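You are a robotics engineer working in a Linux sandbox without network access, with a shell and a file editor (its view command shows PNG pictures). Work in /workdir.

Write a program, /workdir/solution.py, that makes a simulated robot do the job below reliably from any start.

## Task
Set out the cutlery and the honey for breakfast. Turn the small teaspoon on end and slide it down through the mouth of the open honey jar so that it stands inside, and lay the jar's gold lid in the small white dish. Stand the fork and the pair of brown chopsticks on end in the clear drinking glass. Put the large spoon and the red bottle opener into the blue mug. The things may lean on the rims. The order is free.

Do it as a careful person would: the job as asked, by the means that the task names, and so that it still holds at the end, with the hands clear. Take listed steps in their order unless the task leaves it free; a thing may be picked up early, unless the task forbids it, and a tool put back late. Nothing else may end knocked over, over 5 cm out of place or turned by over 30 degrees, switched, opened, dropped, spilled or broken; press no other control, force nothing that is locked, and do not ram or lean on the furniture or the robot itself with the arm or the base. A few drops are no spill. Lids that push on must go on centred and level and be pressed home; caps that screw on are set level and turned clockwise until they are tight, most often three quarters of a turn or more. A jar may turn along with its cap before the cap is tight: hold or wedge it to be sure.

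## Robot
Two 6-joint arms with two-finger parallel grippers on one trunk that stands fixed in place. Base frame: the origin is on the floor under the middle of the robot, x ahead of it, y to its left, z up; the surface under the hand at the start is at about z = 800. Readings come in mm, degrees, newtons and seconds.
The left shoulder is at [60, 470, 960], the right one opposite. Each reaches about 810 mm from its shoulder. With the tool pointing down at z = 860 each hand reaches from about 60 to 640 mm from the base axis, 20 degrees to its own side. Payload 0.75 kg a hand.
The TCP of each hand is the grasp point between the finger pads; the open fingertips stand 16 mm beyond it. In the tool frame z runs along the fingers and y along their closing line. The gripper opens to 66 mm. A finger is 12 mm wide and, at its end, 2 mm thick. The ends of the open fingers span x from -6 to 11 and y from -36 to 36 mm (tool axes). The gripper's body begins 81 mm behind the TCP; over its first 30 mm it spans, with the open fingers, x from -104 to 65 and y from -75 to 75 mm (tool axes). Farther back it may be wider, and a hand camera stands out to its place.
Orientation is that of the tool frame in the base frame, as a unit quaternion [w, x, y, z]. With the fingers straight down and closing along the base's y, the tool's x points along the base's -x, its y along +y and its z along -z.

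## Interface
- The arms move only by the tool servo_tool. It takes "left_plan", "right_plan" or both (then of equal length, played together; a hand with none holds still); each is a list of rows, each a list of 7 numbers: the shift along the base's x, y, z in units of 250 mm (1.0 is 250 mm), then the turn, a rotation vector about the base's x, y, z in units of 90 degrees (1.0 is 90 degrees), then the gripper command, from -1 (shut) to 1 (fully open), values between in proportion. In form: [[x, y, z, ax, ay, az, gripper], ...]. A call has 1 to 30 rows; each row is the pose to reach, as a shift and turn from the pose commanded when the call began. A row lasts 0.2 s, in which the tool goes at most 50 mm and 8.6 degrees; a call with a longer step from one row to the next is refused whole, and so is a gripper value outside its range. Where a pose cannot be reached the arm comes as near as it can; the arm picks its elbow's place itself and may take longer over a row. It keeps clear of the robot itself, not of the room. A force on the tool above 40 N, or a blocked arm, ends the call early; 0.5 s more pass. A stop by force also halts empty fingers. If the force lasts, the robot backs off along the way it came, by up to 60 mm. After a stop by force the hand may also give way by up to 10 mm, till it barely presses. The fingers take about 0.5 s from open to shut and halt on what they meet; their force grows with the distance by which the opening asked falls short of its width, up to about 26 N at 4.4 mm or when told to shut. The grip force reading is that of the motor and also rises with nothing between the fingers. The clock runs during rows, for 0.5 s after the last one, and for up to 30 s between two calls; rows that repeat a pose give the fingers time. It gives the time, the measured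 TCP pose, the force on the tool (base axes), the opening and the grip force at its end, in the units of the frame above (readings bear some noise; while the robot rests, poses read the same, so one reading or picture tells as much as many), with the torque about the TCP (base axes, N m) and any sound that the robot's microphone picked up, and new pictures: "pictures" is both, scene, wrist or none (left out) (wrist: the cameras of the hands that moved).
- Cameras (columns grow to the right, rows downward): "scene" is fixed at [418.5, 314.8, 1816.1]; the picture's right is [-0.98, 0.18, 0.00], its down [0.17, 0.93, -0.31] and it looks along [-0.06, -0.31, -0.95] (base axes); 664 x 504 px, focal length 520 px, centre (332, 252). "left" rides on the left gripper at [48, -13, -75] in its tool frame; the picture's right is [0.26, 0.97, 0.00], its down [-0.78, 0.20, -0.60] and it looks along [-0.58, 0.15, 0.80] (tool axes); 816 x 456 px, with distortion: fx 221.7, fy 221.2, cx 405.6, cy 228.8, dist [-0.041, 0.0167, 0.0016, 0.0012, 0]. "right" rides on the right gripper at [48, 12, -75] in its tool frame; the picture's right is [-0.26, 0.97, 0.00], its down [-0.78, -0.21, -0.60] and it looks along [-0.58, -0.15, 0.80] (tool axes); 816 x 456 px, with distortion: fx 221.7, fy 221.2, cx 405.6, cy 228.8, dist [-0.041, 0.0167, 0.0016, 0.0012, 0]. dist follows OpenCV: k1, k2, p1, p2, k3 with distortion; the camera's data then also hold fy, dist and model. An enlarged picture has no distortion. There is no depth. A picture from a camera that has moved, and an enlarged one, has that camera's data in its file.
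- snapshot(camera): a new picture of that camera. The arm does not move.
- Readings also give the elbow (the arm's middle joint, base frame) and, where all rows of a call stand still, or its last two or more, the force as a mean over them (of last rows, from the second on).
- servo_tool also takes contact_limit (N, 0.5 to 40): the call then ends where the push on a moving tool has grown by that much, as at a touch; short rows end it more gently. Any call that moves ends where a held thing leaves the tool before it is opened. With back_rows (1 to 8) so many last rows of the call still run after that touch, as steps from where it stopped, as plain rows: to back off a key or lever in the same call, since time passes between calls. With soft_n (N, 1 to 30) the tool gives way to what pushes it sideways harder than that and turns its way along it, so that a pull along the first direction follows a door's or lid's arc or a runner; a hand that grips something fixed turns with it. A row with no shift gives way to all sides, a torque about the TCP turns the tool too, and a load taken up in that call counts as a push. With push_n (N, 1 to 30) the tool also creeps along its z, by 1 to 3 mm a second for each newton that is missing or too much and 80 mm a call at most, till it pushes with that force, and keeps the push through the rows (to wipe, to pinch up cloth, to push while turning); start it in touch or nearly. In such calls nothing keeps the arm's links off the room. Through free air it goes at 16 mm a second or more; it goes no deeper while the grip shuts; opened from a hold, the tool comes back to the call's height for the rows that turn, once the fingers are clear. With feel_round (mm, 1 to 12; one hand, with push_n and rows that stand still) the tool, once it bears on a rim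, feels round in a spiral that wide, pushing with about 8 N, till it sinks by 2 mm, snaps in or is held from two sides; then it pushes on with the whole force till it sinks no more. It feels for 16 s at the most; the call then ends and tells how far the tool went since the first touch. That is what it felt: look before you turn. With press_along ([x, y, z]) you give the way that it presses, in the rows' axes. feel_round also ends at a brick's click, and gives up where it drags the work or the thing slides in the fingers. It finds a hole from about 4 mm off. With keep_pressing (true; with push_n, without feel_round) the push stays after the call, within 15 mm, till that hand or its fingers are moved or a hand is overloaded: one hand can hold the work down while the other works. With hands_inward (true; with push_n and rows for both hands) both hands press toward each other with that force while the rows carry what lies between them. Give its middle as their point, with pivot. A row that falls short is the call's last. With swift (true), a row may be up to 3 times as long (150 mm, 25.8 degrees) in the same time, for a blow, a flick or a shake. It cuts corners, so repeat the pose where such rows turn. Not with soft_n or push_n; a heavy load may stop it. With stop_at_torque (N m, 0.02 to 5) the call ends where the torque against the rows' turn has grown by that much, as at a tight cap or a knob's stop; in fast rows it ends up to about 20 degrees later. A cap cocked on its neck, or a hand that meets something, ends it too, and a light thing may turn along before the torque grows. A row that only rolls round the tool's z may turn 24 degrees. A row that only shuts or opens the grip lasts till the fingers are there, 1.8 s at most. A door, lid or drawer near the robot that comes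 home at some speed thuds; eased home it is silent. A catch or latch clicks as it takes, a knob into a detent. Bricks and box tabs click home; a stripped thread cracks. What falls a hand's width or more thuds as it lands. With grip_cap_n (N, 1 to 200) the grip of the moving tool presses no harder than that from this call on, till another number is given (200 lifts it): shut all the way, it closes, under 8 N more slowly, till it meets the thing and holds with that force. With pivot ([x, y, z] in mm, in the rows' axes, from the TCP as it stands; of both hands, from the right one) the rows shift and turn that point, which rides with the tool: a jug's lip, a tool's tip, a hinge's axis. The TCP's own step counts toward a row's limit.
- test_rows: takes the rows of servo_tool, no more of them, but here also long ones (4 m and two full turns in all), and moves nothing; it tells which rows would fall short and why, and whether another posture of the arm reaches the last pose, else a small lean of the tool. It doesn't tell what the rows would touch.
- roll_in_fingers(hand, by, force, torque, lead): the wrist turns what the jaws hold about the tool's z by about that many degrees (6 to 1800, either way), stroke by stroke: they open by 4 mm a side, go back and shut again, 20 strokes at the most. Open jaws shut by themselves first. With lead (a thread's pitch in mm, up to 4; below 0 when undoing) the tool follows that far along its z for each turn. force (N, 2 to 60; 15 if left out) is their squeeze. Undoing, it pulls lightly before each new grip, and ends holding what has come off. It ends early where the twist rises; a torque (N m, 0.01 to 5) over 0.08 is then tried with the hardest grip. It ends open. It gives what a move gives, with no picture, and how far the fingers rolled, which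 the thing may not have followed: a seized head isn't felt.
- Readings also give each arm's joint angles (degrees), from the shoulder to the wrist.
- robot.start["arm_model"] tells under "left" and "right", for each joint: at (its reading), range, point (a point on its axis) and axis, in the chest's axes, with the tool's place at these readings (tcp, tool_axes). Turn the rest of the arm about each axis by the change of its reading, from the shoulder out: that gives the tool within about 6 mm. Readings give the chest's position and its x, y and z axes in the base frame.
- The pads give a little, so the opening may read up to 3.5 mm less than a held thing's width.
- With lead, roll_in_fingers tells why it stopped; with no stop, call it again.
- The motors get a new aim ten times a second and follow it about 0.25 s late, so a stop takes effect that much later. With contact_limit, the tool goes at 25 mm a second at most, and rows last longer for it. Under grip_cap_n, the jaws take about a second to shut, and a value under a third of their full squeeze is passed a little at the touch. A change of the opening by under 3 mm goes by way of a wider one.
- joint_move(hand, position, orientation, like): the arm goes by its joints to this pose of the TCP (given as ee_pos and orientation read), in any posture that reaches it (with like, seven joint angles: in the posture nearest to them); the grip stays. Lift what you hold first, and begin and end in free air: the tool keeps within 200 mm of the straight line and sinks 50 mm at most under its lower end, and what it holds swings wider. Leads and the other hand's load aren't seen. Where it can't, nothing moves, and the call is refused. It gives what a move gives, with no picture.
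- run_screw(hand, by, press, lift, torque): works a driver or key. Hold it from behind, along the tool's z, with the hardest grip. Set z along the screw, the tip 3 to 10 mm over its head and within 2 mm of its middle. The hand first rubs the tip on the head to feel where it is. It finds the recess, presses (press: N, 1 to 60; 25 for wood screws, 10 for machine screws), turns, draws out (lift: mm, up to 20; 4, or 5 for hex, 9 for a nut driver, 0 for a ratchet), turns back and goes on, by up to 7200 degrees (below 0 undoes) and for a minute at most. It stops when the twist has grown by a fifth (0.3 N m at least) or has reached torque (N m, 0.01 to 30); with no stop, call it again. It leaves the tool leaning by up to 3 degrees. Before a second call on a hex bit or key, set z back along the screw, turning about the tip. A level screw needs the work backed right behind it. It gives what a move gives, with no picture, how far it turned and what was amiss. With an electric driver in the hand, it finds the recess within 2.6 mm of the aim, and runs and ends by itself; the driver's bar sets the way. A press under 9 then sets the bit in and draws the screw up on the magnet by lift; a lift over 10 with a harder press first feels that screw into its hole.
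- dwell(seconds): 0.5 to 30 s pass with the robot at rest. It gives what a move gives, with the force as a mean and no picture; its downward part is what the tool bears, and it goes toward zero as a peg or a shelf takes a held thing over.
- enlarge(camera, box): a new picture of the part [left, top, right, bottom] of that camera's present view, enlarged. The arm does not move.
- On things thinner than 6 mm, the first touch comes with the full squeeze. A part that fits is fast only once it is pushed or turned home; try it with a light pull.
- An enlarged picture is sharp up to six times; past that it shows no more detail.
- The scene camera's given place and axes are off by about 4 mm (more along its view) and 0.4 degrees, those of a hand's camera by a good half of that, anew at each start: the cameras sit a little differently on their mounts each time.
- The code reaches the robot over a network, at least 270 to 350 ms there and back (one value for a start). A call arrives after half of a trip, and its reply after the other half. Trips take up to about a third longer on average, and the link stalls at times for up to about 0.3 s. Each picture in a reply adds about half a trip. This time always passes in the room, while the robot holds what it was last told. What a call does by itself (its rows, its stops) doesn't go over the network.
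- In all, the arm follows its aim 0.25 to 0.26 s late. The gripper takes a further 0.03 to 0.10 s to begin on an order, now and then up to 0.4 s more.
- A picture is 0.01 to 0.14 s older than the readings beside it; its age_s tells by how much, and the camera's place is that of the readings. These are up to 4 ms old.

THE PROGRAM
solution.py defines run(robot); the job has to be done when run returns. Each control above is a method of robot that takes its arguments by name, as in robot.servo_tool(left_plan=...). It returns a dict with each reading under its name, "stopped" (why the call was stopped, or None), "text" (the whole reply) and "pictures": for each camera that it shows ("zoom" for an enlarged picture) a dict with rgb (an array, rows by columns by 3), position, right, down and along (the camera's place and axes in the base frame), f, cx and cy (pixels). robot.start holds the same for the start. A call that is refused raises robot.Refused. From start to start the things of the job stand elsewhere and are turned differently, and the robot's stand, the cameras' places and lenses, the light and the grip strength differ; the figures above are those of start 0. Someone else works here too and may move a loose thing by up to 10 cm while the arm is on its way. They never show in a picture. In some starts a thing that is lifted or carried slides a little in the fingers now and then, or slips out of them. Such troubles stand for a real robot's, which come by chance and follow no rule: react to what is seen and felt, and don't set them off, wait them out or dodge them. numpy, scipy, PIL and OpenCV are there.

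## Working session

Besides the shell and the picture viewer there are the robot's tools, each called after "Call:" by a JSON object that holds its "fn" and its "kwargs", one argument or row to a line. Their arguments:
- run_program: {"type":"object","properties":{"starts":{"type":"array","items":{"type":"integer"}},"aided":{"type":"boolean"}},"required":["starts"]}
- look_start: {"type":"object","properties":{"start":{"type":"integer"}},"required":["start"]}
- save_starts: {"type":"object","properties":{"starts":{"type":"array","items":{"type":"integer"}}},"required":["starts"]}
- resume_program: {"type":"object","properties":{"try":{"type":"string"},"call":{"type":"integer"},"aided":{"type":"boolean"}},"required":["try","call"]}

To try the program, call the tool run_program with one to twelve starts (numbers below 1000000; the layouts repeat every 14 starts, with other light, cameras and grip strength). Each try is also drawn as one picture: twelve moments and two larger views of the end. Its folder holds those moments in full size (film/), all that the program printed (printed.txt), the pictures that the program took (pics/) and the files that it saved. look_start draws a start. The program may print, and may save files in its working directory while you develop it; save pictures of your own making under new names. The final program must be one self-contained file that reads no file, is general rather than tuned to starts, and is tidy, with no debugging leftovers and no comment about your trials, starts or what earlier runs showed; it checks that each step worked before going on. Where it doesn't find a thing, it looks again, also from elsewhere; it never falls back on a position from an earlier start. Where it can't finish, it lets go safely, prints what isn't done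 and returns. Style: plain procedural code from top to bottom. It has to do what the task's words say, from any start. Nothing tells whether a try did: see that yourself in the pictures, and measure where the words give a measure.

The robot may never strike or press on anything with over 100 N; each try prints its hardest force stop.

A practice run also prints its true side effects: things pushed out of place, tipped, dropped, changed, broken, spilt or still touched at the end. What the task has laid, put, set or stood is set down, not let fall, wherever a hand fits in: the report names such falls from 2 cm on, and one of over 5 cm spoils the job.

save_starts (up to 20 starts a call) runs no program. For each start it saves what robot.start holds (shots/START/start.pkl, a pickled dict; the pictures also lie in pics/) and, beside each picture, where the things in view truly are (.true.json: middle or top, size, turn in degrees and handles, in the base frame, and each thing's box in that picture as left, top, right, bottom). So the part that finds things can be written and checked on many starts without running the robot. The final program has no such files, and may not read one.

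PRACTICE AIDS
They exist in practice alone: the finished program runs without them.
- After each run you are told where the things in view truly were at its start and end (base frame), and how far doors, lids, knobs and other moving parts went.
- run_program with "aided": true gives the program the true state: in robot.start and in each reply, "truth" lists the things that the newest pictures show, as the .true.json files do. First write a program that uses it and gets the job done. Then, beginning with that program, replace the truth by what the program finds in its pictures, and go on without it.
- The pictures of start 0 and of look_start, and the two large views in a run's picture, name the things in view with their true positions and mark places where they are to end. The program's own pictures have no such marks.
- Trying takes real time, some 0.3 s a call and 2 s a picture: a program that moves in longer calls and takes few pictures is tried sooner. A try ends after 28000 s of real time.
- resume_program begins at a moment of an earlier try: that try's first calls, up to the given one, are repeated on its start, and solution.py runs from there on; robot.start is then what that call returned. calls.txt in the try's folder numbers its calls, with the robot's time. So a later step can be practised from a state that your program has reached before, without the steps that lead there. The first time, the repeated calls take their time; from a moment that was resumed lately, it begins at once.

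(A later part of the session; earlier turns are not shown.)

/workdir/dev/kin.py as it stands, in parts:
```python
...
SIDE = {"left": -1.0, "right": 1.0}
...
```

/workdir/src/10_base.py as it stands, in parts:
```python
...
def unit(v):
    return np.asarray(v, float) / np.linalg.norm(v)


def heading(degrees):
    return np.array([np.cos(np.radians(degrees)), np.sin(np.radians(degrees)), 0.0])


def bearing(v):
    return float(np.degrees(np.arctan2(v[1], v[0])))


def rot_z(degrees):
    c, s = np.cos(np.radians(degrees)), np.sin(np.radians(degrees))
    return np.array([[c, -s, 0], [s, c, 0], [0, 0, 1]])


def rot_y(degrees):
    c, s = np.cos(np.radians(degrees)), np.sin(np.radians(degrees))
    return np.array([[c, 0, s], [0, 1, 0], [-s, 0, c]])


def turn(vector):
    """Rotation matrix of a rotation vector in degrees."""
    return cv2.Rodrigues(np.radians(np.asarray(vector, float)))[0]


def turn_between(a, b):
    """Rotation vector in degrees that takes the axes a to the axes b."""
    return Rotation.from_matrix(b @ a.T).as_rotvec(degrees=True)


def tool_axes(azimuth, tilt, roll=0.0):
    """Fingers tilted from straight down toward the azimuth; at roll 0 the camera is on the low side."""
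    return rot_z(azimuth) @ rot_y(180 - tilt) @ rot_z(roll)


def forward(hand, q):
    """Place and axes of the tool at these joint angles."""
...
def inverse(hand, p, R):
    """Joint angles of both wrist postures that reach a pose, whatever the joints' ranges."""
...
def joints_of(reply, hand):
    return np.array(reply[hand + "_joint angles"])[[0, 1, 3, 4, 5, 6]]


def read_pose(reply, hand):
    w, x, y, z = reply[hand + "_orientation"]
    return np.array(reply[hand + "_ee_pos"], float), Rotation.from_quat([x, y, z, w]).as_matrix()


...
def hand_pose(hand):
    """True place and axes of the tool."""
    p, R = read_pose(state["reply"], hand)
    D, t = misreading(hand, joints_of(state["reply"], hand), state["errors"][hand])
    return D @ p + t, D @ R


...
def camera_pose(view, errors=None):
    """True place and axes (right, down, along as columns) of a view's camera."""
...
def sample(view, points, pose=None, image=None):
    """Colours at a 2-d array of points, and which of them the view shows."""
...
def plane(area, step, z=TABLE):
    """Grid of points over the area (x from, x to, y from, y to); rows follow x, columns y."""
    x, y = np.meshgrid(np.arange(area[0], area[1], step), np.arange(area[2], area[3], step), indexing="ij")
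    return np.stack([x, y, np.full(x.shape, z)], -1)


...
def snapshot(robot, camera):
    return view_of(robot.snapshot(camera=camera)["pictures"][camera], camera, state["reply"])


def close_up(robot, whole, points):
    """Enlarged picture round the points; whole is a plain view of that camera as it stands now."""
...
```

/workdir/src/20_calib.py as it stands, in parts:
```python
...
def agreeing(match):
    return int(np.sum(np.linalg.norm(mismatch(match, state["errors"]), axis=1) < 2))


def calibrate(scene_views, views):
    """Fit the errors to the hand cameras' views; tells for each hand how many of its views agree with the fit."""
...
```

```bash
cd /workdir; cat > dev/build.py <<'EOF'
"""build.py final | dev [main-file] : put solution.py together from src/"""
import sys, glob
mode = sys.argv[1]
parts = sorted(glob.glob('/workdir/src/*.py'))
if len(sys.argv) > 2:
    parts = [p for p in parts if not p.endswith('90_main.py')] + [sys.argv[2]]
text = '\n\n\n'.join(open(p).read().strip('\n') for p in parts) + '\n'
if mode == 'final':
    text = ''.join(l for l in text.splitlines(True) if not l.rstrip().endswith('# DEV'))
else:
    text += open('/workdir/dev/wrap.py').read()
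open('/workdir/solution.py', 'w').write(text)
EOF
cat > dev/wrap.py <<'EOF'


import pickle as _pickle, time as _time, traceback as _tb
np.set_printoptions(precision=1, suppress=True, linewidth=200)
_LOG = []
_run = run
def note(*a):
    print('   [%d t=%.0f]' % (sum(1 for e in _LOG if e[0] not in ('start', 'keep')), state.get('reply', {}).get('t', 0)), *a, flush=True)
def keep(tag, obj):
    _LOG.append(('keep', tag, _pickle.loads(_pickle.dumps(obj))))
class _Rec:
    def __init__(s, r):
        s._r = r; s.start = r.start; s.Refused = r.Refused
        _LOG.append(('start', {}, r.start))
    def __getattr__(s, n):
        f = getattr(s._r, n)
        def g(**k):
            try:
                r = f(**k)
            except s.Refused as e:
                _LOG.append((n, k, str(e))); note('REFUSED', n, e); raise
            _LOG.append((n, k, r))
            if r.get('stopped'): note('stopped', n, r['stopped'])
            return r
        return g
def run(robot):
    try:
        _run(_Rec(robot))
    except Exception:
        print(_tb.format_exc())
    _pickle.dump(_LOG, open('log.pkl', 'wb'))
EOF
cat > dev/exp1.py <<'EOF'
def jm(robot, hand, p, R, like=None):
    qs = [q for q in inverse(hand, np.array(p, float), R) if (q > JOINT_RANGE[:, 0]).all() and (q < JOINT_RANGE[:, 1]).all()]
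    if not qs:
        print('no ik', hand, p); return False
    q = qs[0]
    x, y, z, w = Rotation.from_matrix(R).as_quat()
    try:
        state['reply'] = robot.joint_move(hand=hand, position=[float(v) for v in p], orientation=[w, x, y, z], like=np.insert(q, 2, 0).tolist())
    except robot.Refused:
        return False
    state['aim'] = (np.array(p, float), R)
    keep('jq', (hand, q, state['reply']))
    return True

def step(robot, hand, d, rot=(0, 0, 0), n=None, grip=1.0, **k):
    d = np.array(d, float); rot = np.array(rot, float)
    n = n or int(max(1, np.ceil(np.linalg.norm(d)/20), np.ceil(np.linalg.norm(rot)/5)))
    rows = [np.r_[d*(i+1)/n/250, rot*(i+1)/n/90, grip].tolist() for i in range(n)]
    state['reply'] = robot.servo_tool(**{hand+'_plan': rows}, **k)
    p, R = state['aim']; state['aim'] = (p+d, turn(rot) @ R)
    q = min(inverse(hand, *state['aim']) or [np.zeros(6)], key=lambda q: np.abs(q-joints_of(state['reply'], hand)).sum())
    keep('sq', (hand, q, state['reply']))
    return state['reply']

def look_at(hand, eye, target, roll=0):
    # tool pose whose z points from eye to target, camera on low side
    d = unit(np.array(target, float)-eye)
    R = tool_axes(bearing(d), np.degrees(np.arccos(-d[2])), roll)
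    return np.array(eye, float)-R @ [48, 0, -75], R

def run(robot):
    state['reply'] = robot.start
    state['errors'] = {k: np.zeros(6) for k in EXPECTED_ERRORS}
    T = {t['name']: t for t in robot.start['truth'] if 'centre' in t}
    park = lambda h: jm(robot, h, [270, -SIDE[h]*480, 1060], tool_axes(SIDE[h]*30, 10))
    for h in HANDS: park(h)
    whole = snapshot(robot, 'scene')
    tiles = [close_up(robot, whole, plane((x-150, x+151, y-140, y+141), 10)) for x in (350, 640) for y in (-380, -125, 130, 390)]
    views = []
    for h in HANDS:
        s = -SIDE[h]
        for p, az, tilt in (([430, s*250, 1000], 0, -25), ([480, s*100, 1000], s*80, -20), ([480, s*200, 1010], -s*130, -20), ([400, s*200, 1020], -s*30, 30), ([520, s*250, 1000], -s*90, 10), ([450, s*50, 1020], s*20, 10)):
            if jm(robot, h, p, tool_axes(az, tilt)): views.append(snapshot(robot, h))
        park(h)
    print(calibrate(tiles, views), [agreeing(m) for m in state['matches']], state['errors'])
    keep('errors', state['errors']); keep('T', T)
    for n, t in T.items():
        c = np.array(t['centre']); r = max(t['size'])/2+10
        keep('top '+n, close_up(robot, whole, c+r*np.array([[1, 0, 0], [-1, 0, 0], [0, 1, 0], [0, -1, 0]])))
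    # side views
    for h, eye, names in (('right', [190, -220, 905], ['spoon', 'bottle opener']), ('right', [300, -200, 920], ['teaspoon', 'mug', 'honey jar']), ('left', [180, 240, 900], ['fork', 'chopsticks', 'lid', 'dip dish', 'tumbler']), ('left', [330, 250, 960], ['dip dish', 'tumbler', 'honey jar'])):
        p, R = look_at(h, np.array(eye, float), np.array(eye)+[100, 0, -100])
        if not jm(robot, h, p+[0, 0, 60], R): continue
        print('side', hand_pose(h)[0])
        w = snapshot(robot, h)
        keep('whole', w)
        for n in names:
            t = T[n]; c = np.array(t['centre']); u = heading(t['yaw'])*t['size'][0]/2; v = heading(t['yaw']+90)*t['size'][1]/2; z = UP*t['size'][2]/2
            keep('side '+n, close_up(robot, w, np.array([c+1.15*(a*u+b*v+d*z) for a in (-1, 1) for b in (-1, 1) for d in (-1, 1)])))
        park(h)
    # the right hand seen from the left one
    jm(robot, 'left', [400, 230, 1080], tool_axes(-90, 70))
    for az in (0, 90):
        jm(robot, 'right', [420, -130, 1030], tool_axes(az, 0))
        for g in (1, -1):
            step(robot, 'right', [0, 0, 0], grip=g, n=4)
            w = snapshot(robot, 'left'); p, R = hand_pose('right')
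            keep('hand', (close_up(robot, w, p+np.array([[a, b, c] for a in (-130, 130) for b in (-10, 10) for c in (-30, 230)])), p, R))
            keep('own', snapshot(robot, 'right'))
    park('left')
    # lag and friction
    rng = np.random.default_rng(1)
    for p, R in (([420, -250, 1000], tool_axes(20, -20)), ([560, -130, 1080], tool_axes(30, 70))):
        jm(robot, 'right', p, R)
        for d in [[0, 0, -20]]+[[0, 0, 2]]*8+[[0, 0, -2]]*8+[[2, 0, 0]]*4+[[-2, 0, 0]]*4:
            step(robot, 'right', d)
        for i in range(16):
            step(robot, 'right', (np.array(p)+rng.normal(size=3)*12-state['aim'][0]), turn_between(state['aim'][1], turn(rng.normal(size=3)*3) @ R))
        state['reply'] = robot.dwell(seconds=3); keep('dwell', state['reply'])
    # touch the counter
    jm(robot, 'right', [440, -110, 900], tool_axes(20, -20))
    for lim in (2, 4, 8):
        p = hand_pose('right')[0]
        r = step(robot, 'right', [0, 0, 835-p[2]], grip=0)
        print('before', hand_pose('right')[0], r['right_wrist_force'])
        r = step(robot, 'right', [0, 0, -45], n=12, grip=0, contact_limit=lim)
        p, R = hand_pose('right')
        print(lim, r['t'], r['stopped'], p, r['right_wrist_force'], 'tips', [(p+R @ [x, y, 16])[2].round(1) for x in (-6, 11) for y in (-17, 17)])
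        print(r['text'][:300])
        keep('touch', snapshot(robot, 'right'))
        r = step(robot, 'right', [0, 0, 0], grip=0); print('  still', hand_pose('right')[0], r['right_wrist_force'])
        r = step(robot, 'right', [0, 0, 50], grip=0); print('  up50', hand_pose('right')[0], r['right_wrist_force'])
EOF
python3 dev/build.py dev dev/exp1.py
```

```text
(no output)
```

Call:
{"fn": "run_program", "kwargs": {
  "starts": [0],
  "aided": true
}}

```text
start 0: the program ran to its end; ended at 251 s after 190 calls; force stops 0; side effects: none; picture: runs/004_start0/film.png
truly, at the start (base frame, mm): teaspoon middle [496.0, -40.0, 807.0], turned 115.0 degrees; honey jar top [593.0, -22.0, 804.0], turned 171.0 degrees; fork middle [430.0, 220.0, 811.0], turned -90.0 degrees; tumbler top [517.0, 105.0, 812.0], turned -27.0 degrees; chopsticks middle [386.0, 163.0, 804.0], turned 95.0 degrees; bottle opener middle [317.0, -101.0, 812.0], turned 92.0 degrees; spoon middle [401.0, -208.0, 809.0], turned 93.0 degrees; lid middle [360.0, 350.0, 807.0], turned -90.0 degrees; dip dish middle [501.0, 299.0, 815.0], turned 94.0 degrees; mug middle [543.0, -184.0, 847.0], turned -94.0 degrees; tumbler middle [517.0, 105.0, 846.0], turned -27.0 degrees; honey jar middle [593.0, -22.0, 848.0], turned 171.0 degrees
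truly, at the end (base frame, mm): teaspoon middle [496.0, -40.0, 807.0], turned 115.0 degrees; honey jar top [593.0, -22.0, 804.0], turned 171.0 degrees; fork middle [430.0, 220.0, 811.0], turned -90.0 degrees; tumbler top [517.0, 105.0, 812.0], turned -27.0 degrees; chopsticks middle [386.0, 163.0, 804.0], turned 95.0 degrees; bottle opener middle [317.0, -101.0, 812.0], turned 92.0 degrees; mug top [542.0, -159.0, 807.0], turned -81.0 degrees; spoon middle [401.0, -208.0, 809.0], turned 93.0 degrees; lid middle [360.0, 350.0, 807.0], turned -90.0 degrees; dip dish middle [501.0, 299.0, 815.0], turned 94.0 degrees; mug middle [545.0, -176.0, 847.0], turned -81.0 degrees; honey jar middle [593.0, -22.0, 848.0], turned 171.0 degrees; tumbler middle [517.0, 105.0, 846.0], turned -27.0 degrees; carton flap middle [802.0, -240.0, 824.0], turned to 0.0 degrees (shut 0.0, open 170.0); unwrapped baking paper roll middle [765.0, 135.0, 825.0], turned 0.0 degrees
truly, parts that move: kitchen scale tare button slides from 0 (shut) to 2 (open) mm: -0 at the start, -0 to -0 on the way, -0 at the end; kettle switch turns from 0 (shut) to 14 (open) degrees: 0 at the start, 0 to 0 on the way, 0 at the end; carton flap turns from 0 (shut) to 170 (open) degrees: 0 at the start, 0 to 0 on the way, 0 at the end; front dust tab turns from 0 (shut) to 150 (open) degrees: -0 at the start, -0 to -0 on the way, -0 at the end
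s was asked; the commanded pose now lies on the row's line, as far along as the tool got [ 435.1 -119.7  822. ] [-17.0, -14.7, -1.6] tips [np.float64(806.6), np.float64(803.3), np.float64(812.8), np.float64(809.4)]
t: 235.3
left_ee_pos: [269.5, 479.8, 1056.6]
left_orientation: [0.08, 0.258, 0.963, -0.024]
left_wrist_force: [0.2, -0.2, 0.0]
left_wrist_torque: [-0.01, 0.02, -0.01]
left_opening: 66.0
left_finger_force: 0.1
left_joint angles: [-8.6, -33.6, 0.0, 121.5, 6.2, 84.8, -38.8]
left_elbow: [-56.1, 453.6, 1
  still [ 435.2 -119.5  822.1] [-14.7, -12.9, -1.4]
  up50 [ 435.7 -119.5  867.1] [-14.3, -12.6, -4.1]
before [ 435.7 -118.9  839.3] [15.8, 13.8, 2.0]
   [182 t=240] stopped servo_tool stopped in row 4 (right hand): the force on the tool changed by as much as was asked; the commanded pose now lies on the row's line, as far along as the tool got
4 241.3 stopped in row 4 (right hand): the force on the tool changed by as much as was asked; the commanded pose now lies on the row's line, as far along as the tool got [ 435.4 -119.   832.5] [-15.2, -13.8, -1.8] tips [np.float64(817.2), np.float64(813.9), np.float64(823.4), np.float64(820.1)]
t: 241.3
left_ee_pos: [269.5, 479.8, 1056.6]
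left_orientation: [0.08, 0.258, 0.963, -0.024]
left_wrist_force: [0.9, 1.1, 0.1]
left_wrist_torque: [0.01, 0.02, 0.03]
left_opening: 66.0
left_finger_force: 0.1
left_joint angles: [-8.6, -33.6, 0.0, 121.5, 6.2, 84.8, -38.8]
left_elbow: [-56.1, 453.6, 1241
  still [ 435.5 -118.9  832.8] [-7.0, -5.9, -1.9]
  up50 [ 437.4 -117.6  889.4] [-24.0, -20.3, -1.8]
before [ 437.3 -117.1  834.1] [12.1, 10.4, 2.6]
   [187 t=246] stopped servo_tool stopped in row 6 (right hand): the force on the tool changed by as much as was asked; the commanded pose now lies on the row's line, as far along as the tool got
8 248.0 stopped in row 6 (right hand): the force on the tool changed by as much as was asked; the commanded pose now lies on the row's line, as far along as the tool got [ 434.9 -118.9  818.3] [-19.8, -16.7, -1.1] tips [np.float64(803.0), np.float64(799.6), np.float64(809.2), np.float64(805.8)]
t: 248.0
left_ee_pos: [269.5, 479.8, 1056.7]
left_orientation: [0.08, 0.258, 0.963, -0.024]
left_wrist_force: [0.3, 0.2, -0.3]
left_wrist_torque: [0.0, 0.02, -0.01]
left_opening: 66.0
left_finger_force: 0.0
left_joint angles: [-8.6, -33.6, 0.0, 121.5, 6.2, 84.8, -38.8]
left_elbow: [-56.1, 453.6, 124
  still [ 435.  -118.7  818. ] [23.6, 21.4, 4.1]
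  up50 [ 433.6 -120.4  853.1] [-3.7, -4.2, -6.9]
```

```bash
cd /workdir; grep -v "^left_\|^t: \|^right_" runs/004_start0/printed.txt | sed 's/array//g;s/np.float64//g' | cut -c1-330 | head -24; cat > dev/lib.py <<'EOF'
import sys,pickle,time,glob
for f in sorted(glob.glob('/workdir/src/*.py')): exec(compile(open(f).read(),f,'exec'))
np.set_printoptions(precision=1,suppress=True,linewidth=200)
def note(*a): print(*a)
def keep(*a): pass
def load(d): return pickle.load(open(f'/workdir/runs/{d}/log.pkl','rb'))
def kept(L,tag): return [e[2] for e in L if e[0]=='keep' and e[1]==tag]
def save(name,im): cv2.imwrite(f'/workdir/pics/{name}.png',np.clip(im,0,255).astype(np.uint8)[...,::-1] if im.ndim==3 else np.clip(im,0,255).astype(np.uint8))
def sheet(ims,cols):
    h=max(i.shape[0] for i in ims); w=max(i.shape[1] for i in ims)
    out=np.zeros((h*((len(ims)+cols-1)//cols),w*cols,3),np.float32)
    for k,i in enumerate(ims):
        if i.ndim==2: i=i[...,None]
        out[k//cols*h:k//cols*h+i.shape[0],k%cols*w:k%cols*w+i.shape[1]]=i
    return out
def bright(im,g=0.7): return np.ascontiguousarray(255*(np.clip(im,0,255)/255.)**g,dtype=np.float32)
EOF
cat > dev/t8.py <<'EOF'
exec(open('/workdir/dev/lib.py').read())
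L=load('004_start0'); state['errors']=kept(L,'errors')[0]
ims=[]
for (v,p,R),ax in zip(kept(L,'hand'),(0,0,1,1)):
    a,z=np.meshgrid(np.arange(-130,130,0.5),np.arange(-215,35,0.5))
    P=p+a[...,None]*R[:,ax]+z[...,None]*R[:,2]
    im=bright(sample(dict(v,opening=300),P)[0],0.5)
    for t in range(-120,130,20): cv2.line(im,(int((t+130)*2),0),(int((t+130)*2),500),(255,255,0) if t==0 else (0,160,255),1)
    for t in range(-200,35,20): cv2.line(im,(0,int((t+215)*2)),(520,int((t+215)*2)),(255,255,0) if t==0 else (0,160,255),1)
    ims.append(im); print((camera_pose(v)[0]-p)@R)
save('a',sheet(ims,2))
EOF
python3 dev/t8.py
```

```text
no ik left [450, 50.0, 1020]
no ik right [450, -50.0, 1020]
{'left': 5, 'right': 5} [101, 140, 164, 62, 110, 181, 161, 226, 172, 158] {'left': ([ 0.9, -0.4,  0.6, -1.5, -0.4,  0.5]), 'right': ([ 1. ,  0.1,  0.1, -3.8,  1.4,  2.7]), 'left camera': ([-0.1,  1.4, -3.4,  0. ,  0. ,  0. ]), 'right camera': ([ 2.3,  0. ,  0.4,  0.1, -0.1, -0.1]), 'scene camera': ([ 1.4,  0.3,  3.4, -0.1,  0.6,
side [ 281.2 -219.1  953.7]
side [ 386.8 -204.3  961.2]
side [265.3 237.9 942.9]
side [410.8 251.4 995.9]
before [ 435.  -119.7  828.1] [14.7, 12.8, 1.0]
   [177 t=233] stopped servo_tool stopped in row 5 (right hand): the force on the tool changed by as much as was asked; the commanded pose now lies on the row's line, as far along as the tool got
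2 235.3 stopped in row 5 (right hand): the force on the tool changed by as much as was asked; the commanded pose now lies on the row's line, as far along as the tool got [ 435.1 -119.7  822. ] [-17.0, -14.7, -1.6] tips [(806.6), (803.3), (812.8), (809.4)]
  still [ 435.2 -119.5  822.1] [-14.7, -12.9, -1.4]
  up50 [ 435.7 -119.5  867.1] [-14.3, -12.6, -4.1]
before [ 435.7 -118.9  839.3] [15.8, 13.8, 2.0]
   [182 t=240] stopped servo_tool stopped in row 4 (right hand): the force on the tool changed by as much as was asked; the commanded pose now lies on the row's line, as far along as the tool got
4 241.3 stopped in row 4 (right hand): the force on the tool changed by as much as was asked; the commanded pose now lies on the row's line, as far along as the tool got [ 435.4 -119.   832.5] [-15.2, -13.8, -1.8] tips [(817.2), (813.9), (823.4), (820.1)]
  still [ 435.5 -118.9  832.8] [-7.0, -5.9, -1.9]
  up50 [ 437.4 -117.6  889.4] [-24.0, -20.3, -1.8]
before [ 437.3 -117.1  834.1] [12.1, 10.4, 2.6]
   [187 t=246] stopped servo_tool stopped in row 6 (right hand): the force on the tool changed by as much as was asked; the commanded pose now lies on the row's line, as far along as the tool got
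8 248.0 stopped in row 6 (right hand): the force on the tool changed by as much as was asked; the commanded pose now lies on the row's line, as far along as the tool got [ 434.9 -118.9  818.3] [-19.8, -16.7, -1.1] tips [(803.0), (799.6), (809.2), (805.8)]
  still [ 435.  -118.7  818. ] [23.6, 21.4, 4.1]
  up50 [ 433.6 -120.4  853.1] [-3.7, -4.2, -6.9]
[ 56.4 452.6 -65.3]
[ 55.6 452.  -65.6]
[-451.3   56.5  -67.4]
[-450.3   56.7  -66.8]
```

View /workdir/pics/a.png

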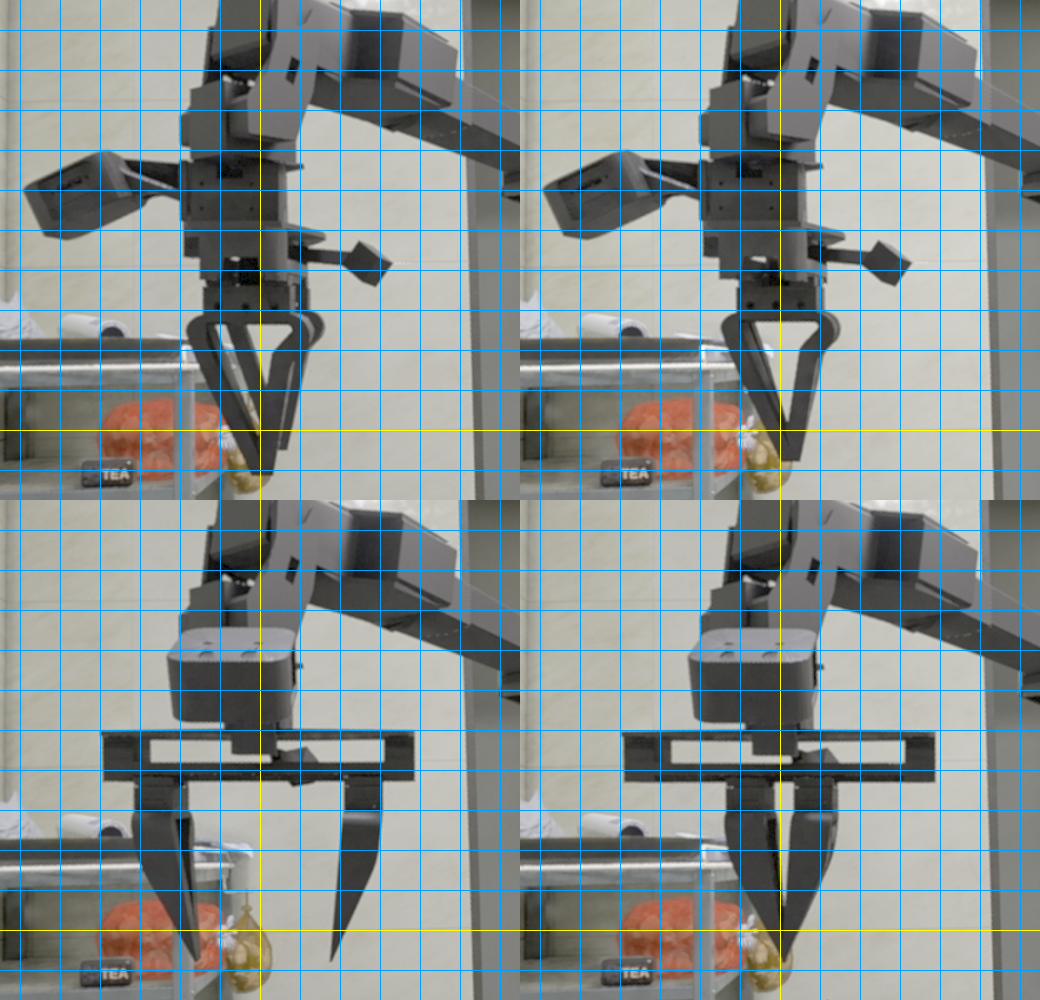

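```bash
cd /workdir; cat > dev/t9.py <<'EOF'
exec(open('/workdir/dev/lib.py').read())
L=load('004_start0'); state['errors']=kept(L,'errors')[0]
S=[e[2] for e in L if e[0]=='keep' and e[1] in('sq','jq') and e[2][0]=='right']
def exact(h,r):
    q=joints_of(r,h); return min(inverse(h,*read_pose(r,h)),key=lambda a:np.abs(a-q).sum())
np.set_printoptions(precision=2)
prev=None
for h,q,r in S[-94:-12]:
    m=joints_of(r,h)
    if prev is not None: print('dcmd',(q-prev[0]),'dread',(m-prev[1]).round(1),'lag',(m-q).round(1),'F',r['right_wrist_force'], r['t'])
    prev=(q,m)
EOF
python3 dev/t9.py | sed 's/  */ /g' | awk 'NR<=44 || NR%2==0' | head -64
```

```text
dcmd [ 0. -0.04 -0.32 0.01 0.36 0.02] dread [ 0. 0. -0.4 0. 0.5 0. ] lag [ 0.1 2.2 0.5 0. -0.1 -0. ] F [-4.5, -1.7, -7.8] 127.6
dcmd [ 0. -0.04 -0.32 0.01 0.36 0.02] dread [ 0. 0. -0.5 0. 0.4 0. ] lag [ 0.1 2.2 0.3 0. -0.1 -0.1] F [-4.6, -2.5, -8.3] 128.7
dcmd [ 0. -0.03 -0.33 0.01 0.36 0.02] dread [ 0. -0.1 0. 0. 0.1 0. ] lag [ 0.1 2.2 0.7 0. -0.3 -0.1] F [-0.5, -0.6, -6.2] 129.8
dcmd [ 0. -0.03 -0.33 0.01 0.36 0.02] dread [ 0. 0. -0.2 0. 0.4 0. ] lag [ 0.1 2.2 0.8 0. -0.3 -0.1] F [-2.2, -1.1, -8.0] 130.8
dcmd [ 0. -0.03 -0.34 0.01 0.36 0.02] dread [ 0. 0. -0.5 0. 0.4 0. ] lag [ 0.1 2.2 0.6 0. -0.2 -0.1] F [-3.5, -1.8, -7.7] 131.9
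dcmd [ 0. -0.03 -0.34 0.01 0.37 0.02] dread [ 0. -0.1 -0.3 0. 0.5 0. ] lag [ 0.1 2.2 0.7 0. -0.1 -0.2] F [-4.1, -1.3, -8.1] 132.9
dcmd [ 0. 0.03 0.34 -0.01 -0.37 -0.02] dread [ 0. 0. -0.1 0. 0. 0. ] lag [ 0.1 2.1 0.2 0. 0.3 -0.1] F [5.5, 2.4, -2.9] 134.0
dcmd [ 0. 0.03 0.34 -0.01 -0.36 -0.02] dread [-0.1 0. 0.2 0. -0.5 0. ] lag [-0. 2.1 0.1 0. 0.1 -0.1] F [18.5, 11.3, 3.3] 135.0
dcmd [ 0. 0.03 0.33 -0.01 -0.36 -0.02] dread [ 0. 0. 0.3 0. -0.4 0. ] lag [-0. 2.1 0.1 0. 0.1 -0.1] F [18.4, 10.2, 3.6] 136.1
dcmd [ 0. 0.03 0.33 -0.01 -0.36 -0.02] dread [ 0. 0. 0.1 0. -0.2 0. ] lag [-0. 2. -0.2 0. 0.2 -0.1] F [16.7, 10.2, 3.2] 137.1
dcmd [ 0. 0.04 0.32 -0.01 -0.36 -0.02] dread [ 0. 0. 0.3 0. -0.3 0. ] lag [-0. 2. -0.2 0. 0.3 -0. ] F [15.9, 9.1, 4.3] 138.2
dcmd [ 0. 0.04 0.32 -0.01 -0.36 -0.02] dread [ 0. -0.1 0.2 0. -0.3 0. ] lag [-0. 1.9 -0.3 0. 0.4 -0. ] F [15.1, 9.6, 4.3] 139.3
dcmd [ 0. 0.04 0.31 -0.01 -0.36 -0.02] dread [ 0. 0. 0.4 0. -0.3 0. ] lag [-0. 1.8 -0.2 0. 0.4 -0. ] F [16.4, 9.7, 3.7] 140.3
dcmd [ 0. 0.04 0.31 -0.01 -0.35 -0.02] dread [ 0. 0. 0.2 0. -0.3 0. ] lag [-0. 1.8 -0.3 0. 0.5 0. ] F [14.7, 8.4, 3.8] 141.4
dcmd [-0.12 0.39 -0.63 -0.04 0.25 -0.1 ] dread [ 0. 0. 0. 0. -0.1 -0.1] lag [0.1 1.4 0.3 0.1 0.1 0. ] F [2.7, 2.9, 0.5] 142.5
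dcmd [-0.12 0.39 -0.64 -0.04 0.26 -0.1 ] dread [-0.1 0. -0.4 0. 0.1 0. ] lag [ 0.1 1. 0.5 0.1 -0. 0.1] F [-14.0, -7.7, -5.2] 143.5
dcmd [-0.11 0.39 -0.65 -0.04 0.26 -0.1 ] dread [-0.1 0. -0.5 0. 0.1 -0.2] lag [ 0.1 0.6 0.7 0.2 -0.2 0. ] F [-16.0, -9.1, -5.9] 144.6
dcmd [-0.11 0.4 -0.66 -0.04 0.27 -0.1 ] dread [-0.1 0. -0.4 0. 0.2 -0.1] lag [ 0.1 0.2 0.9 0.2 -0.3 0. ] F [-19.4, -9.7, -5.5] 145.6
dcmd [ 0.11 -0.4 0.66 0.04 -0.27 0.1 ] dread [ 0. 0. -0.1 0. 0. 0. ] lag [ 0. 0.6 0.2 0.2 -0. -0.1] F [-5.1, -3.4, -0.2] 146.7
dcmd [ 0.11 -0.39 0.65 0.04 -0.26 0.1 ] dread [0. 0. 0.3 0. 0. 0. ] lag [-0.1 1. -0.2 0.1 0.3 -0.2] F [8.6, 4.0, 4.9] 147.7
dcmd [ 0.12 -0.39 0.64 0.04 -0.26 0.1 ] dread [ 0. 0. 0.5 0. -0.2 0. ] lag [-0.2 1.4 -0.3 0.1 0.3 -0.3] F [11.0, 6.4, 5.2] 148.8
dcmd [ 0.12 -0.39 0.63 0.04 -0.25 0.1 ] dread [ 0.2 0. 0.5 0. -0.2 0. ] lag [-0.1 1.8 -0.4 0. 0.4 -0.4] F [13.6, 7.5, 4.1] 149.8
dcmd [ 1.66 5.29 -12.42 -1.64 11.43 0.98] dread [ 1.6 3.6 -10.8 -1.6 10.4 1.1] lag [-0.2 0.1 1.2 0.1 -0.7 -0.3] F [-19.5, -12.4, -6.3] 151.1
dcmd [-0.66 -6.33 9.39 2.28 -7.7 -1.45] dread [-0.3 -3.8 8.2 2.1 -6.8 -0.9] lag [ 0.2 2.6 -0. -0.1 0.2 0.3] F [19.7, 13.8, 2.7] 152.4
dcmd [-1.44 -1.78 4.77 1.1 -3.46 0.78] dread [-1.3 -1.6 4.5 1.1 -3.2 0.3] lag [ 0.3 2.8 -0.3 -0.1 0.5 -0.2] F [21.4, 12.0, 2.5] 153.4
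dcmd [ 0.66 3.28 -5.36 -1.49 6.84 -2.87] dread [ 0.1 0.4 -4. -1.1 5.9 -2.8] lag [-0.3 -0.1 1.1 0.3 -0.4 -0.1] F [-18.7, -12.1, -5.7] 154.8
dcmd [-0.24 -8.35 12.93 -1.24 -7.3 1.95] dread [ 0.2 -5.6 11.4 -1.3 -6.4 1.8] lag [ 0.2 2.7 -0.4 0.2 0.5 -0.3] F [17.2, 10.7, 1.3] 156.0
dcmd [ -4.84 10.8 -16.95 4.95 4.49 -6.51] dread [ -4.8 7.8 -14.6 4.3 3.1 -6.1] lag [ 0.2 -0.3 1.9 -0.4 -0.9 0.1] F [-19.8, -9.6, -5.4] 157.4
dcmd [ 3.47 -9.16 12.64 -5.24 -6.45 7.83] dread [ 3. -6.2 10.5 -4.5 -5.4 7.3] lag [-0.3 2.6 -0.2 0.3 0.1 -0.4] F [20.3, 9.1, 2.4] 158.7
dcmd [-0.06 4.4 -5.59 1.64 4.55 -0.51] dread [ 0.1 1.9 -4.4 1.1 3.9 0. ] lag [-0.1 0.1 1. -0.2 -0.5 0.1] F [-17.8, -10.5, -5.9] 159.7
dcmd [ 2.25 6.78 -11.48 -0.27 7.73 2.94] dread [ 2.3 7. -11.8 0.1 8. 2.4] lag [-0. 0.3 0.6 0.2 -0.3 -0.4] F [-20.2, -12.2, -5.6] 161.0
dcmd [-2.13 -7.18 9.08 -2.04 -8.1 -3.33] dread [-1.7 -4.9 8.5 -2.1 -7.6 -2.7] lag [0.4 2.6 0.1 0.1 0.2 0.2] F [21.7, 13.4, 3.7] 162.3
dcmd [ 2.38 4.22 -1.38 0.42 2.46 3.18] dread [ 1.8 1.6 -0.4 0.3 1.7 2.5] lag [-0.2 -0. 1. -0. -0.5 -0.5] F [-19.1, -11.5, -4.6] 163.5
dcmd [-1.37 1.74 -1.01 4.27 -0.02 -2.22] dread [-0.9 1.9 -1.2 3.9 0.3 -1.3] lag [ 0.3 0.2 0.9 -0.4 -0.2 0.5] F [-19.5, -9.8, -4.7] 164.8
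dcmd [ 0.52 -6.94 5.84 0.55 -4.31 3.9 ] dread [ 0.1 -4.3 4.6 1. -3.7 3. ] lag [-0.2 2.8 -0.4 0.1 0.4 -0.4] F [21.1, 11.3, 2.9] 166.0
dcmd [-0.37 -1.61 0.75 -4.14 -1.22 -1.07] dread [ 0. -2.1 1.5 -3.8 -1.7 -0.4] lag [ 0.2 2.3 0.4 0.4 -0.1 0.2] F [20.6, 13.1, 3.8] 167.1
dcmd [ 0.31 8.75 -9.74 1.16 6.95 -4.57] dread [ 0. 6.5 -9.1 0.7 6.5 -4.4] lag [-0.1 0.1 1. -0.1 -0.5 0.4] F [-18.5, -10.4, -7.3] 168.3
dcmd [-1.72 0.39 -1.41 2.74 2.46 7.14] dread [-1.5 0.6 -1.5 2.6 2.3 6.4] lag [ 0.1 0.3 0.9 -0.2 -0.7 -0.3] F [-12.4, -6.4, -3.9] 169.8
dcmd [ 7.84 -17.58 34.36 -68.9 -105.59 48.1 ] dread [ 7.5 -15.1 33.1 -65.3 -104.5 45. ] lag [-0.2 2.8 -0.3 3.4 0.4 -3.4] F [14.1, 12.0, -4.5] 176.8
dcmd [ 0. 1.22 2.24 -32.06 -0.72 32.23] dread [ 0.1 0. 2.3 -29.4 -0.8 29.8] lag [-0.1 1.5 -0.3 6.1 0.3 -5.9] F [8.1, 6.0, -2.0] 178.1
dcmd [ 0. -0.13 -0.21 3.41 -0.02 -3.43] dread [ 0.1 0. 0. -0.1 -0.2 -0.1] lag [-0. 1.7 -0.1 2.5 0.2 -2.6] F [8.6, 7.6, -3.7] 179.2
dcmd [ 0. -0.13 -0.22 3.42 0. -3.44] dread [-0.1 0. 0. 3.8 0. -3.9] lag [-0.1 1.8 0.1 2.9 0.2 -3. ] F [3.1, 2.1, -2.8] 180.2
dcmd [ 0. -0.13 -0.22 3.41 0.02 -3.43] dread [ 0. 0. 0. 1.7 0. -1.6] lag [-0.1 1.9 0.4 1.2 0.1 -1.2] F [2.9, 1.1, -2.4] 181.3
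dcmd [ 0. -0.12 -0.22 3.38 0.04 -3.39] dread [ 0. 0. 0. 4.7 -0.1 -4.9] lag [-0.1 2.1 0.6 2.5 -0. -2.7] F [-2.2, -2.7, -2.6] 182.3
dcmd [ 0. -0.12 -0.23 3.24 0.08 -3.26] dread [ 0.1 0. -0.3 4.7 0.2 -4.7] lag [-0. 2.2 0.7 2.4 0. -2.4] F [0.9, -2.0, -2.9] 184.4
dcmd [ 0. -0.12 -0.23 3.03 0.12 -3.05] dread [ 0. -0.1 -0.2 4.3 0.2 -4.3] lag [-0. 2.3 0.9 1.9 0. -1.9] F [2.7, 0.2, -5.3] 186.6
dcmd [ 0. 0.12 0.23 -3.14 -0.1 3.16] dread [ 0. 0. -0.1 -2.8 0. 2.9] lag [-0. 2.1 0.2 4. 0.2 -4. ] F [1.9, 0.5, -2.3] 188.6
dcmd [ 0. 0.12 0.22 -3.32 -0.07 3.34] dread [ 0. 0. 0. -3.9 0. 3.9] lag [-0. 1.9 -0.2 3.9 0.5 -4. ] F [7.5, 6.7, -1.9] 190.8
dcmd [ 0. 0.13 0.22 -3.41 -0.02 3.43] dread [ 0. -0.1 0.2 -1.9 0. 1.9] lag [-0. 1.5 -0.2 5.3 0.4 -5.4] F [7.6, 7.2, -2.7] 192.9
dcmd [ 0. 0.13 0.21 -3.41 0.02 3.43] dread [ 0. 0. 0.2 -3.5 0.1 3.6] lag [-0. 1.2 -0.3 4.9 0.2 -4.9] F [4.8, 5.2, -0.9] 195.3
dcmd [-0.16 0.29 -0.43 1.33 -0.16 -1.4 ] dread [-0.1 0. 0. 0.8 -0.1 -0.9] lag [ 0.2 0.7 0.7 2.5 0.3 -2.5] F [-8.2, -4.9, 1.7] 197.4
dcmd [-0.16 0.29 -0.43 1.54 -0.15 -1.6 ] dread [-0.1 0.1 -0.2 0.5 -0.2 -0.5] lag [ 0.2 0.2 0.9 1.6 0.3 -1.6] F [-12.5, -6.4, 3.6] 199.6
dcmd [ 0.16 -0.29 0.43 -1.43 0.15 1.5 ] dread [ 0. 0. 0. -0.2 0. 0.3] lag [-0.1 0.8 0.1 3.6 -0. -3.7] F [-1.5, -0.4, 1.3] 201.8
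dcmd [ 0.16 -0.29 0.42 -1.24 0.16 1.3 ] dread [ 0.2 0. 0.3 -1.4 0.1 1.4] lag [-0.1 1.3 -0.4 4.5 -0.3 -4.6] F [7.1, 2.3, -0.9] 203.9
dcmd [ 4.07 -0.46 -5.28 63.94 8.75 -60.92] dread [ 3.7 -0.1 -4.5 29.7 10.3 -27.2] lag [ 0.4 2.1 -0.5 7.7 1.9 -6.8] F [-2.5, -4.4, -3.6] 206.2
dcmd [ 2.07 -2.82 6.07 57.44 -7.12 -57.02] dread [ 0. 0. 0. -1. -0.9 1.3] lag [ -1.3 3.5 -6.2 -78.8 9.4 79. ] F [2.1, 4.4, 2.7] 208.7
dcmd [ 4.83 -3.78 5.46 -63.7 -2.11 56.84] dread [ 4.4 -1.8 5.1 -27.3 -5.3 21.3] lag [ -1.4 5.6 -6.5 49.2 3.4 -48.3] F [15.4, 13.3, -2.5] 211.6
dcmd [ -4.47 -0.75 5.12 109.27 -17.02 -105.52] dread [ -4. 0. 4.4 9.5 -10.7 -6. ] lag [ -1.1 5.2 -6.1 -71.8 9. 71.9] F [13.4, 12.5, -3.6] 214.0
dcmd [ -3.52 0.66 0.82 97.73 -7.29 -105.76] dread [ -2.6 0.1 -0.2 41.3 -3.3 -49.6] lag [ -0.7 3.3 -6.5 -23.2 7.2 23.4] F [1.0, 1.5, 7.1] 216.6
dcmd [ -1.69 -0.88 -6.61 60.89 3.81 -58.97] dread [ -1.3 -0.1 -5.8 27.4 6.5 -25.9] lag [-1.1 5.7 -5.7 8.4 6.3 -8.3] F [-1.0, -0.4, -8.4] 219.1
dcmd [ 1.16 -0.24 -0.86 40.08 2.09 -42.84] dread [ 1.1 -0.1 0. 11.6 3. -14.9] lag [ -1.5 5.8 -5.5 15.6 5.8 -15.4] F [0.8, -0.4, -9.3] 221.6
dcmd [ -0.69 -1.95 4.04 132.62 -10.14 -143.7 ] dread [ -0.2 0. 3.9 15.7 -3.7 -27. ] lag [ -0.8 4.9 -5.8 -50. 7.8 50.4] F [8.3, 9.6, -4.2] 224.9
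```

```bash
cd /workdir; cat > dev/t10.py <<'EOF'
exec(open('/workdir/dev/lib.py').read())
L=load('004_start0'); state['errors']=kept(L,'errors')[0]
np.set_printoptions(precision=2)
def grav(h,q):
    def U(q):
        p,R=forward(h,q); s=SIDE[h]; B=rot_z(s*q[0]); e=UPPER_ARM*(B@rot_y(q[1]+ELBOW_BEND))[:,2]; F=(B@rot_y(q[1]+q[2]))[:,2]
        return 9.81e-3*(0.9*(p+R@[-20,0,-110])[2]+0.85*(e+170*F)[2]+0.8*0.65*e[2])
    return np.array([-(U(q+e*0.01)-U(q))/np.radians(0.01) for e in np.eye(6)])
rows=[];prev={}
for e in L:
    if e[0]=='keep' and e[1] in('sq','jq'):
        h,q,r=e[2]; m=joints_of(r,h)
        if h in prev and abs(m[4])>15 and r['t']<230 and not 177<r['t']<226: rows.append((h,e[1],m-prev[h],m-q,grav(h,m)))
        prev[h]=m
for j in range(6):
  for kind in ('jq','sq'):
    R=[r for r in rows if abs(r[2][j])>0.8 and r[1]==kind]
    A=np.array([[1,r[4][j],-np.sign(r[2][j])] for r in R]); b=np.array([r[3][j] for r in R])
    x=np.linalg.lstsq(A,b,rcond=1e-3)[0]
    print(j,kind,len(R),x,'rms',(A@x-b).std().round(2),'g range',A[:,1].min().round(1),A[:,1].max().round(1))
for r in rows:
    if r[1]=='jq': print(r[0][0],np.sign(r[2][1]),r[4][1].round(1),r[3][1].round(1),'|',np.sign(r[2][2]),r[4][2].round(1),r[3][2].round(1),end=' ;; ')
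print()
# after the contact stops
S=[e for e in L if e[0]=='servo_tool'][-12:]
aim=[e[2] for e in L if e[0]=='keep' and e[1]=='jq'][-1]
for hyp in (1,2):
    p,R=forward('right',aim[1]); last=aim[2]
    for e in S:
        r=e[2]; d=np.array(e[1]['right_plan'][-1][:3])*250
        if r['stopped']:
            p=p.copy(); p[2]=r['right_ee_pos'][2] if hyp==1 else p[2]+r['right_ee_pos'][2]-last['right_ee_pos'][2]
        else: p=p+d
        q=inverse('right',p,R)[0]
        print(hyp,d[2].round(),'stop' if r['stopped'] else '',(joints_of(r,'right')-q)[[1,2,4]].round(1),end=';')
        last=r
    print()
EOF
python3 dev/t10.py
```

```text
0 jq 22 [0.01 0.   0.15] rms 0.1 g range -0.0 -0.0
0 sq 9 [0.04 0.   0.22] rms 0.08 g range -0.0 -0.0
1 jq 23 [0.03 0.16 0.97] rms 0.23 g range 1.8 9.2
1 sq 14 [0.35 0.12 1.31] rms 0.17 g range 7.6 8.6
2 jq 24 [0.09 0.07 0.46] rms 0.18 g range 3.4 4.4
2 sq 16 [-20.67   5.4    0.61] rms 0.25 g range 3.9 4.0
3 jq 24 [0.01 0.7  0.13] rms 0.1 g range -0.7 0.5
3 sq 13 [0.06 1.24 0.19] rms 0.14 g range -0.1 0.0
4 jq 24 [-0.03  0.22  0.3 ] rms 0.13 g range -0.3 0.5
4 sq 16 [-0.68 -3.95  0.45] rms 0.17 g range -0.2 -0.1
5 jq 25 [-0.01  9.44  0.31] rms 0.18 g range -0.0 0.0
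5 sq 13 [-0.07 -4.32  0.31] rms 0.14 g range -0.0 0.0
l 1.0 8.5 0.1 | -1.0 3.9 1.1 ;; l 1.0 9.2 0.6 | -1.0 4.1 0.5 ;; l -1.0 8.6 2.5 | 1.0 4.0 0.2 ;; l -1.0 5.7 2.0 | 1.0 4.4 -0.2 ;; l 1.0 8.6 0.3 | -1.0 4.2 0.9 ;; l -1.0 1.8 1.2 | 1.0 4.3 -0.2 ;; r 1.0 8.5 0.2 | -1.0 3.9 0.7 ;; r 1.0 9.2 0.5 | -1.0 4.1 0.6 ;; r -1.0 8.6 2.8 | 1.0 4.0 0.0 ;; r -1.0 5.7 2.1 | 1.0 4.4 -0.1 ;; r 1.0 8.6 0.2 | -1.0 4.2 0.9 ;; r -1.0 1.8 1.4 | 1.0 4.3 -0.2 ;; r 1.0 3.9 0.1 | 1.0 3.5 -0.2 ;; r -1.0 1.8 1.2 | -1.0 4.3 0.7 ;; r 1.0 5.4 0.1 | -1.0 3.8 0.6 ;; r -1.0 1.8 1.2 | 1.0 4.3 0.0 ;; l 1.0 3.5 -0.0 | 1.0 3.4 -0.2 ;; l -1.0 1.8 1.0 | -1.0 4.3 1.0 ;; l 1.0 4.9 0.0 | -1.0 4.2 1.0 ;; l -1.0 1.8 1.1 | 1.0 4.3 -0.1 ;; l 1.0 5.3 -0.1 | -1.0 3.9 0.8 ;; r 1.0 8.6 -0.0 | -1.0 4.2 1.2 ;; r 1.0 8.6 0.4 | -1.0 4.2 0.6 ;; l -1.0 1.8 1.2 | 1.0 4.3 -0.2 ;; r 0.0 8.4 2.5 | 1.0 3.9 0.2 ;; 
1 -57.0  [1.4 0.3 0.1];1 -45.0 stop [ 0.4 -0.3  1.4];1 0.0  [ 0.4 -0.4  1.4];1 50.0  [ 1.4 -1.3  1.9];1 -32.0  [ 1.2 -1.7  2.4];1 -45.0 stop [ 0.8 -1.1  2. ];1 0.0  [ 0.8 -1.2  2. ];1 50.0  [ 1.1 -3.3  3.1];1 -54.0  [ 1.3 -3.2  3.3];1 -45.0 stop [ 0.8 -1.   1.9];1 0.0  [ 0.8 -1.   1.8];1 50.0  [ 2.1 -0.4  1.2];
2 -57.0  [1.4 0.3 0.1];2 -45.0 stop [ 1.2  0.8 -0.4];2 0.0  [ 1.2  0.7 -0.4];2 50.0  [ 1.3  1.4 -0.7];2 -32.0  [ 1.8 -0.1  0.3];2 -45.0 stop [ 1.5  0.3 -0. ];2 0.0  [ 1.5  0.2 -0. ];2 50.0  [0.7 0.2 0. ];2 -54.0  [ 2.  -1.9  1.3];2 -45.0 stop [ 1.3 -0.4  0.8];2 0.0  [ 1.3 -0.4  0.7];2 50.0  [ 2.2  1.  -0.2];
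```

```bash
cd /workdir; cat > dev/t11.py <<'EOF'
exec(open('/workdir/dev/lib.py').read())
L=load('004_start0'); state['errors']=kept(L,'errors')[0]; T=kept(L,'T')[0]
ims=[]
S=4
for n in ['teaspoon','spoon','fork','bottle opener','chopsticks']:
    t=T[n]; c=np.array(t['centre']); u=heading(t['yaw']); w=heading(t['yaw']+90)
    for kind in ('top','side'):
        v=kept(L,kind+' '+n)[0]
        if kind=='top':
            a,b=np.meshgrid(np.arange(-120,120,1/S),np.arange(25,-25,-1/S)); P=c+a[...,None]*u+b[...,None]*w
        else:
            a,b=np.meshgrid(np.arange(-120,120,1/S),np.arange(35,-15,-1/S)); P=c+a[...,None]*u; P[...,2]=800+b
            print(n,(camera_pose(v)[0]-c)@np.array([u,w,UP]).T)
        im=bright(sample(v,P)[0],0.7)
        g=im.copy()
        for k in range(0,240,10): cv2.line(g,(k*S,0),(k*S,50*S),(255,255,0) if k==120 else (0,160,255),1)
        for k in range(5,50,10): cv2.line(g,(0,k*S),(240*S,k*S),(255,255,0) if k==(25 if kind=='top' else 35) else (0,160,255),1)
        ims.append(0.65*im+0.35*g)
save('a',sheet(ims,2))
EOF
python3 dev/t11.py
```

```text
teaspoon [-51.2 241.  170.4]
spoon [ 14.8 207.4 159. ]
fork [  -6.8 -255.7  151.9]
bottle opener [-98.7 127.5 155.9]
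chopsticks [ 82.2 205.4 158.8]
```

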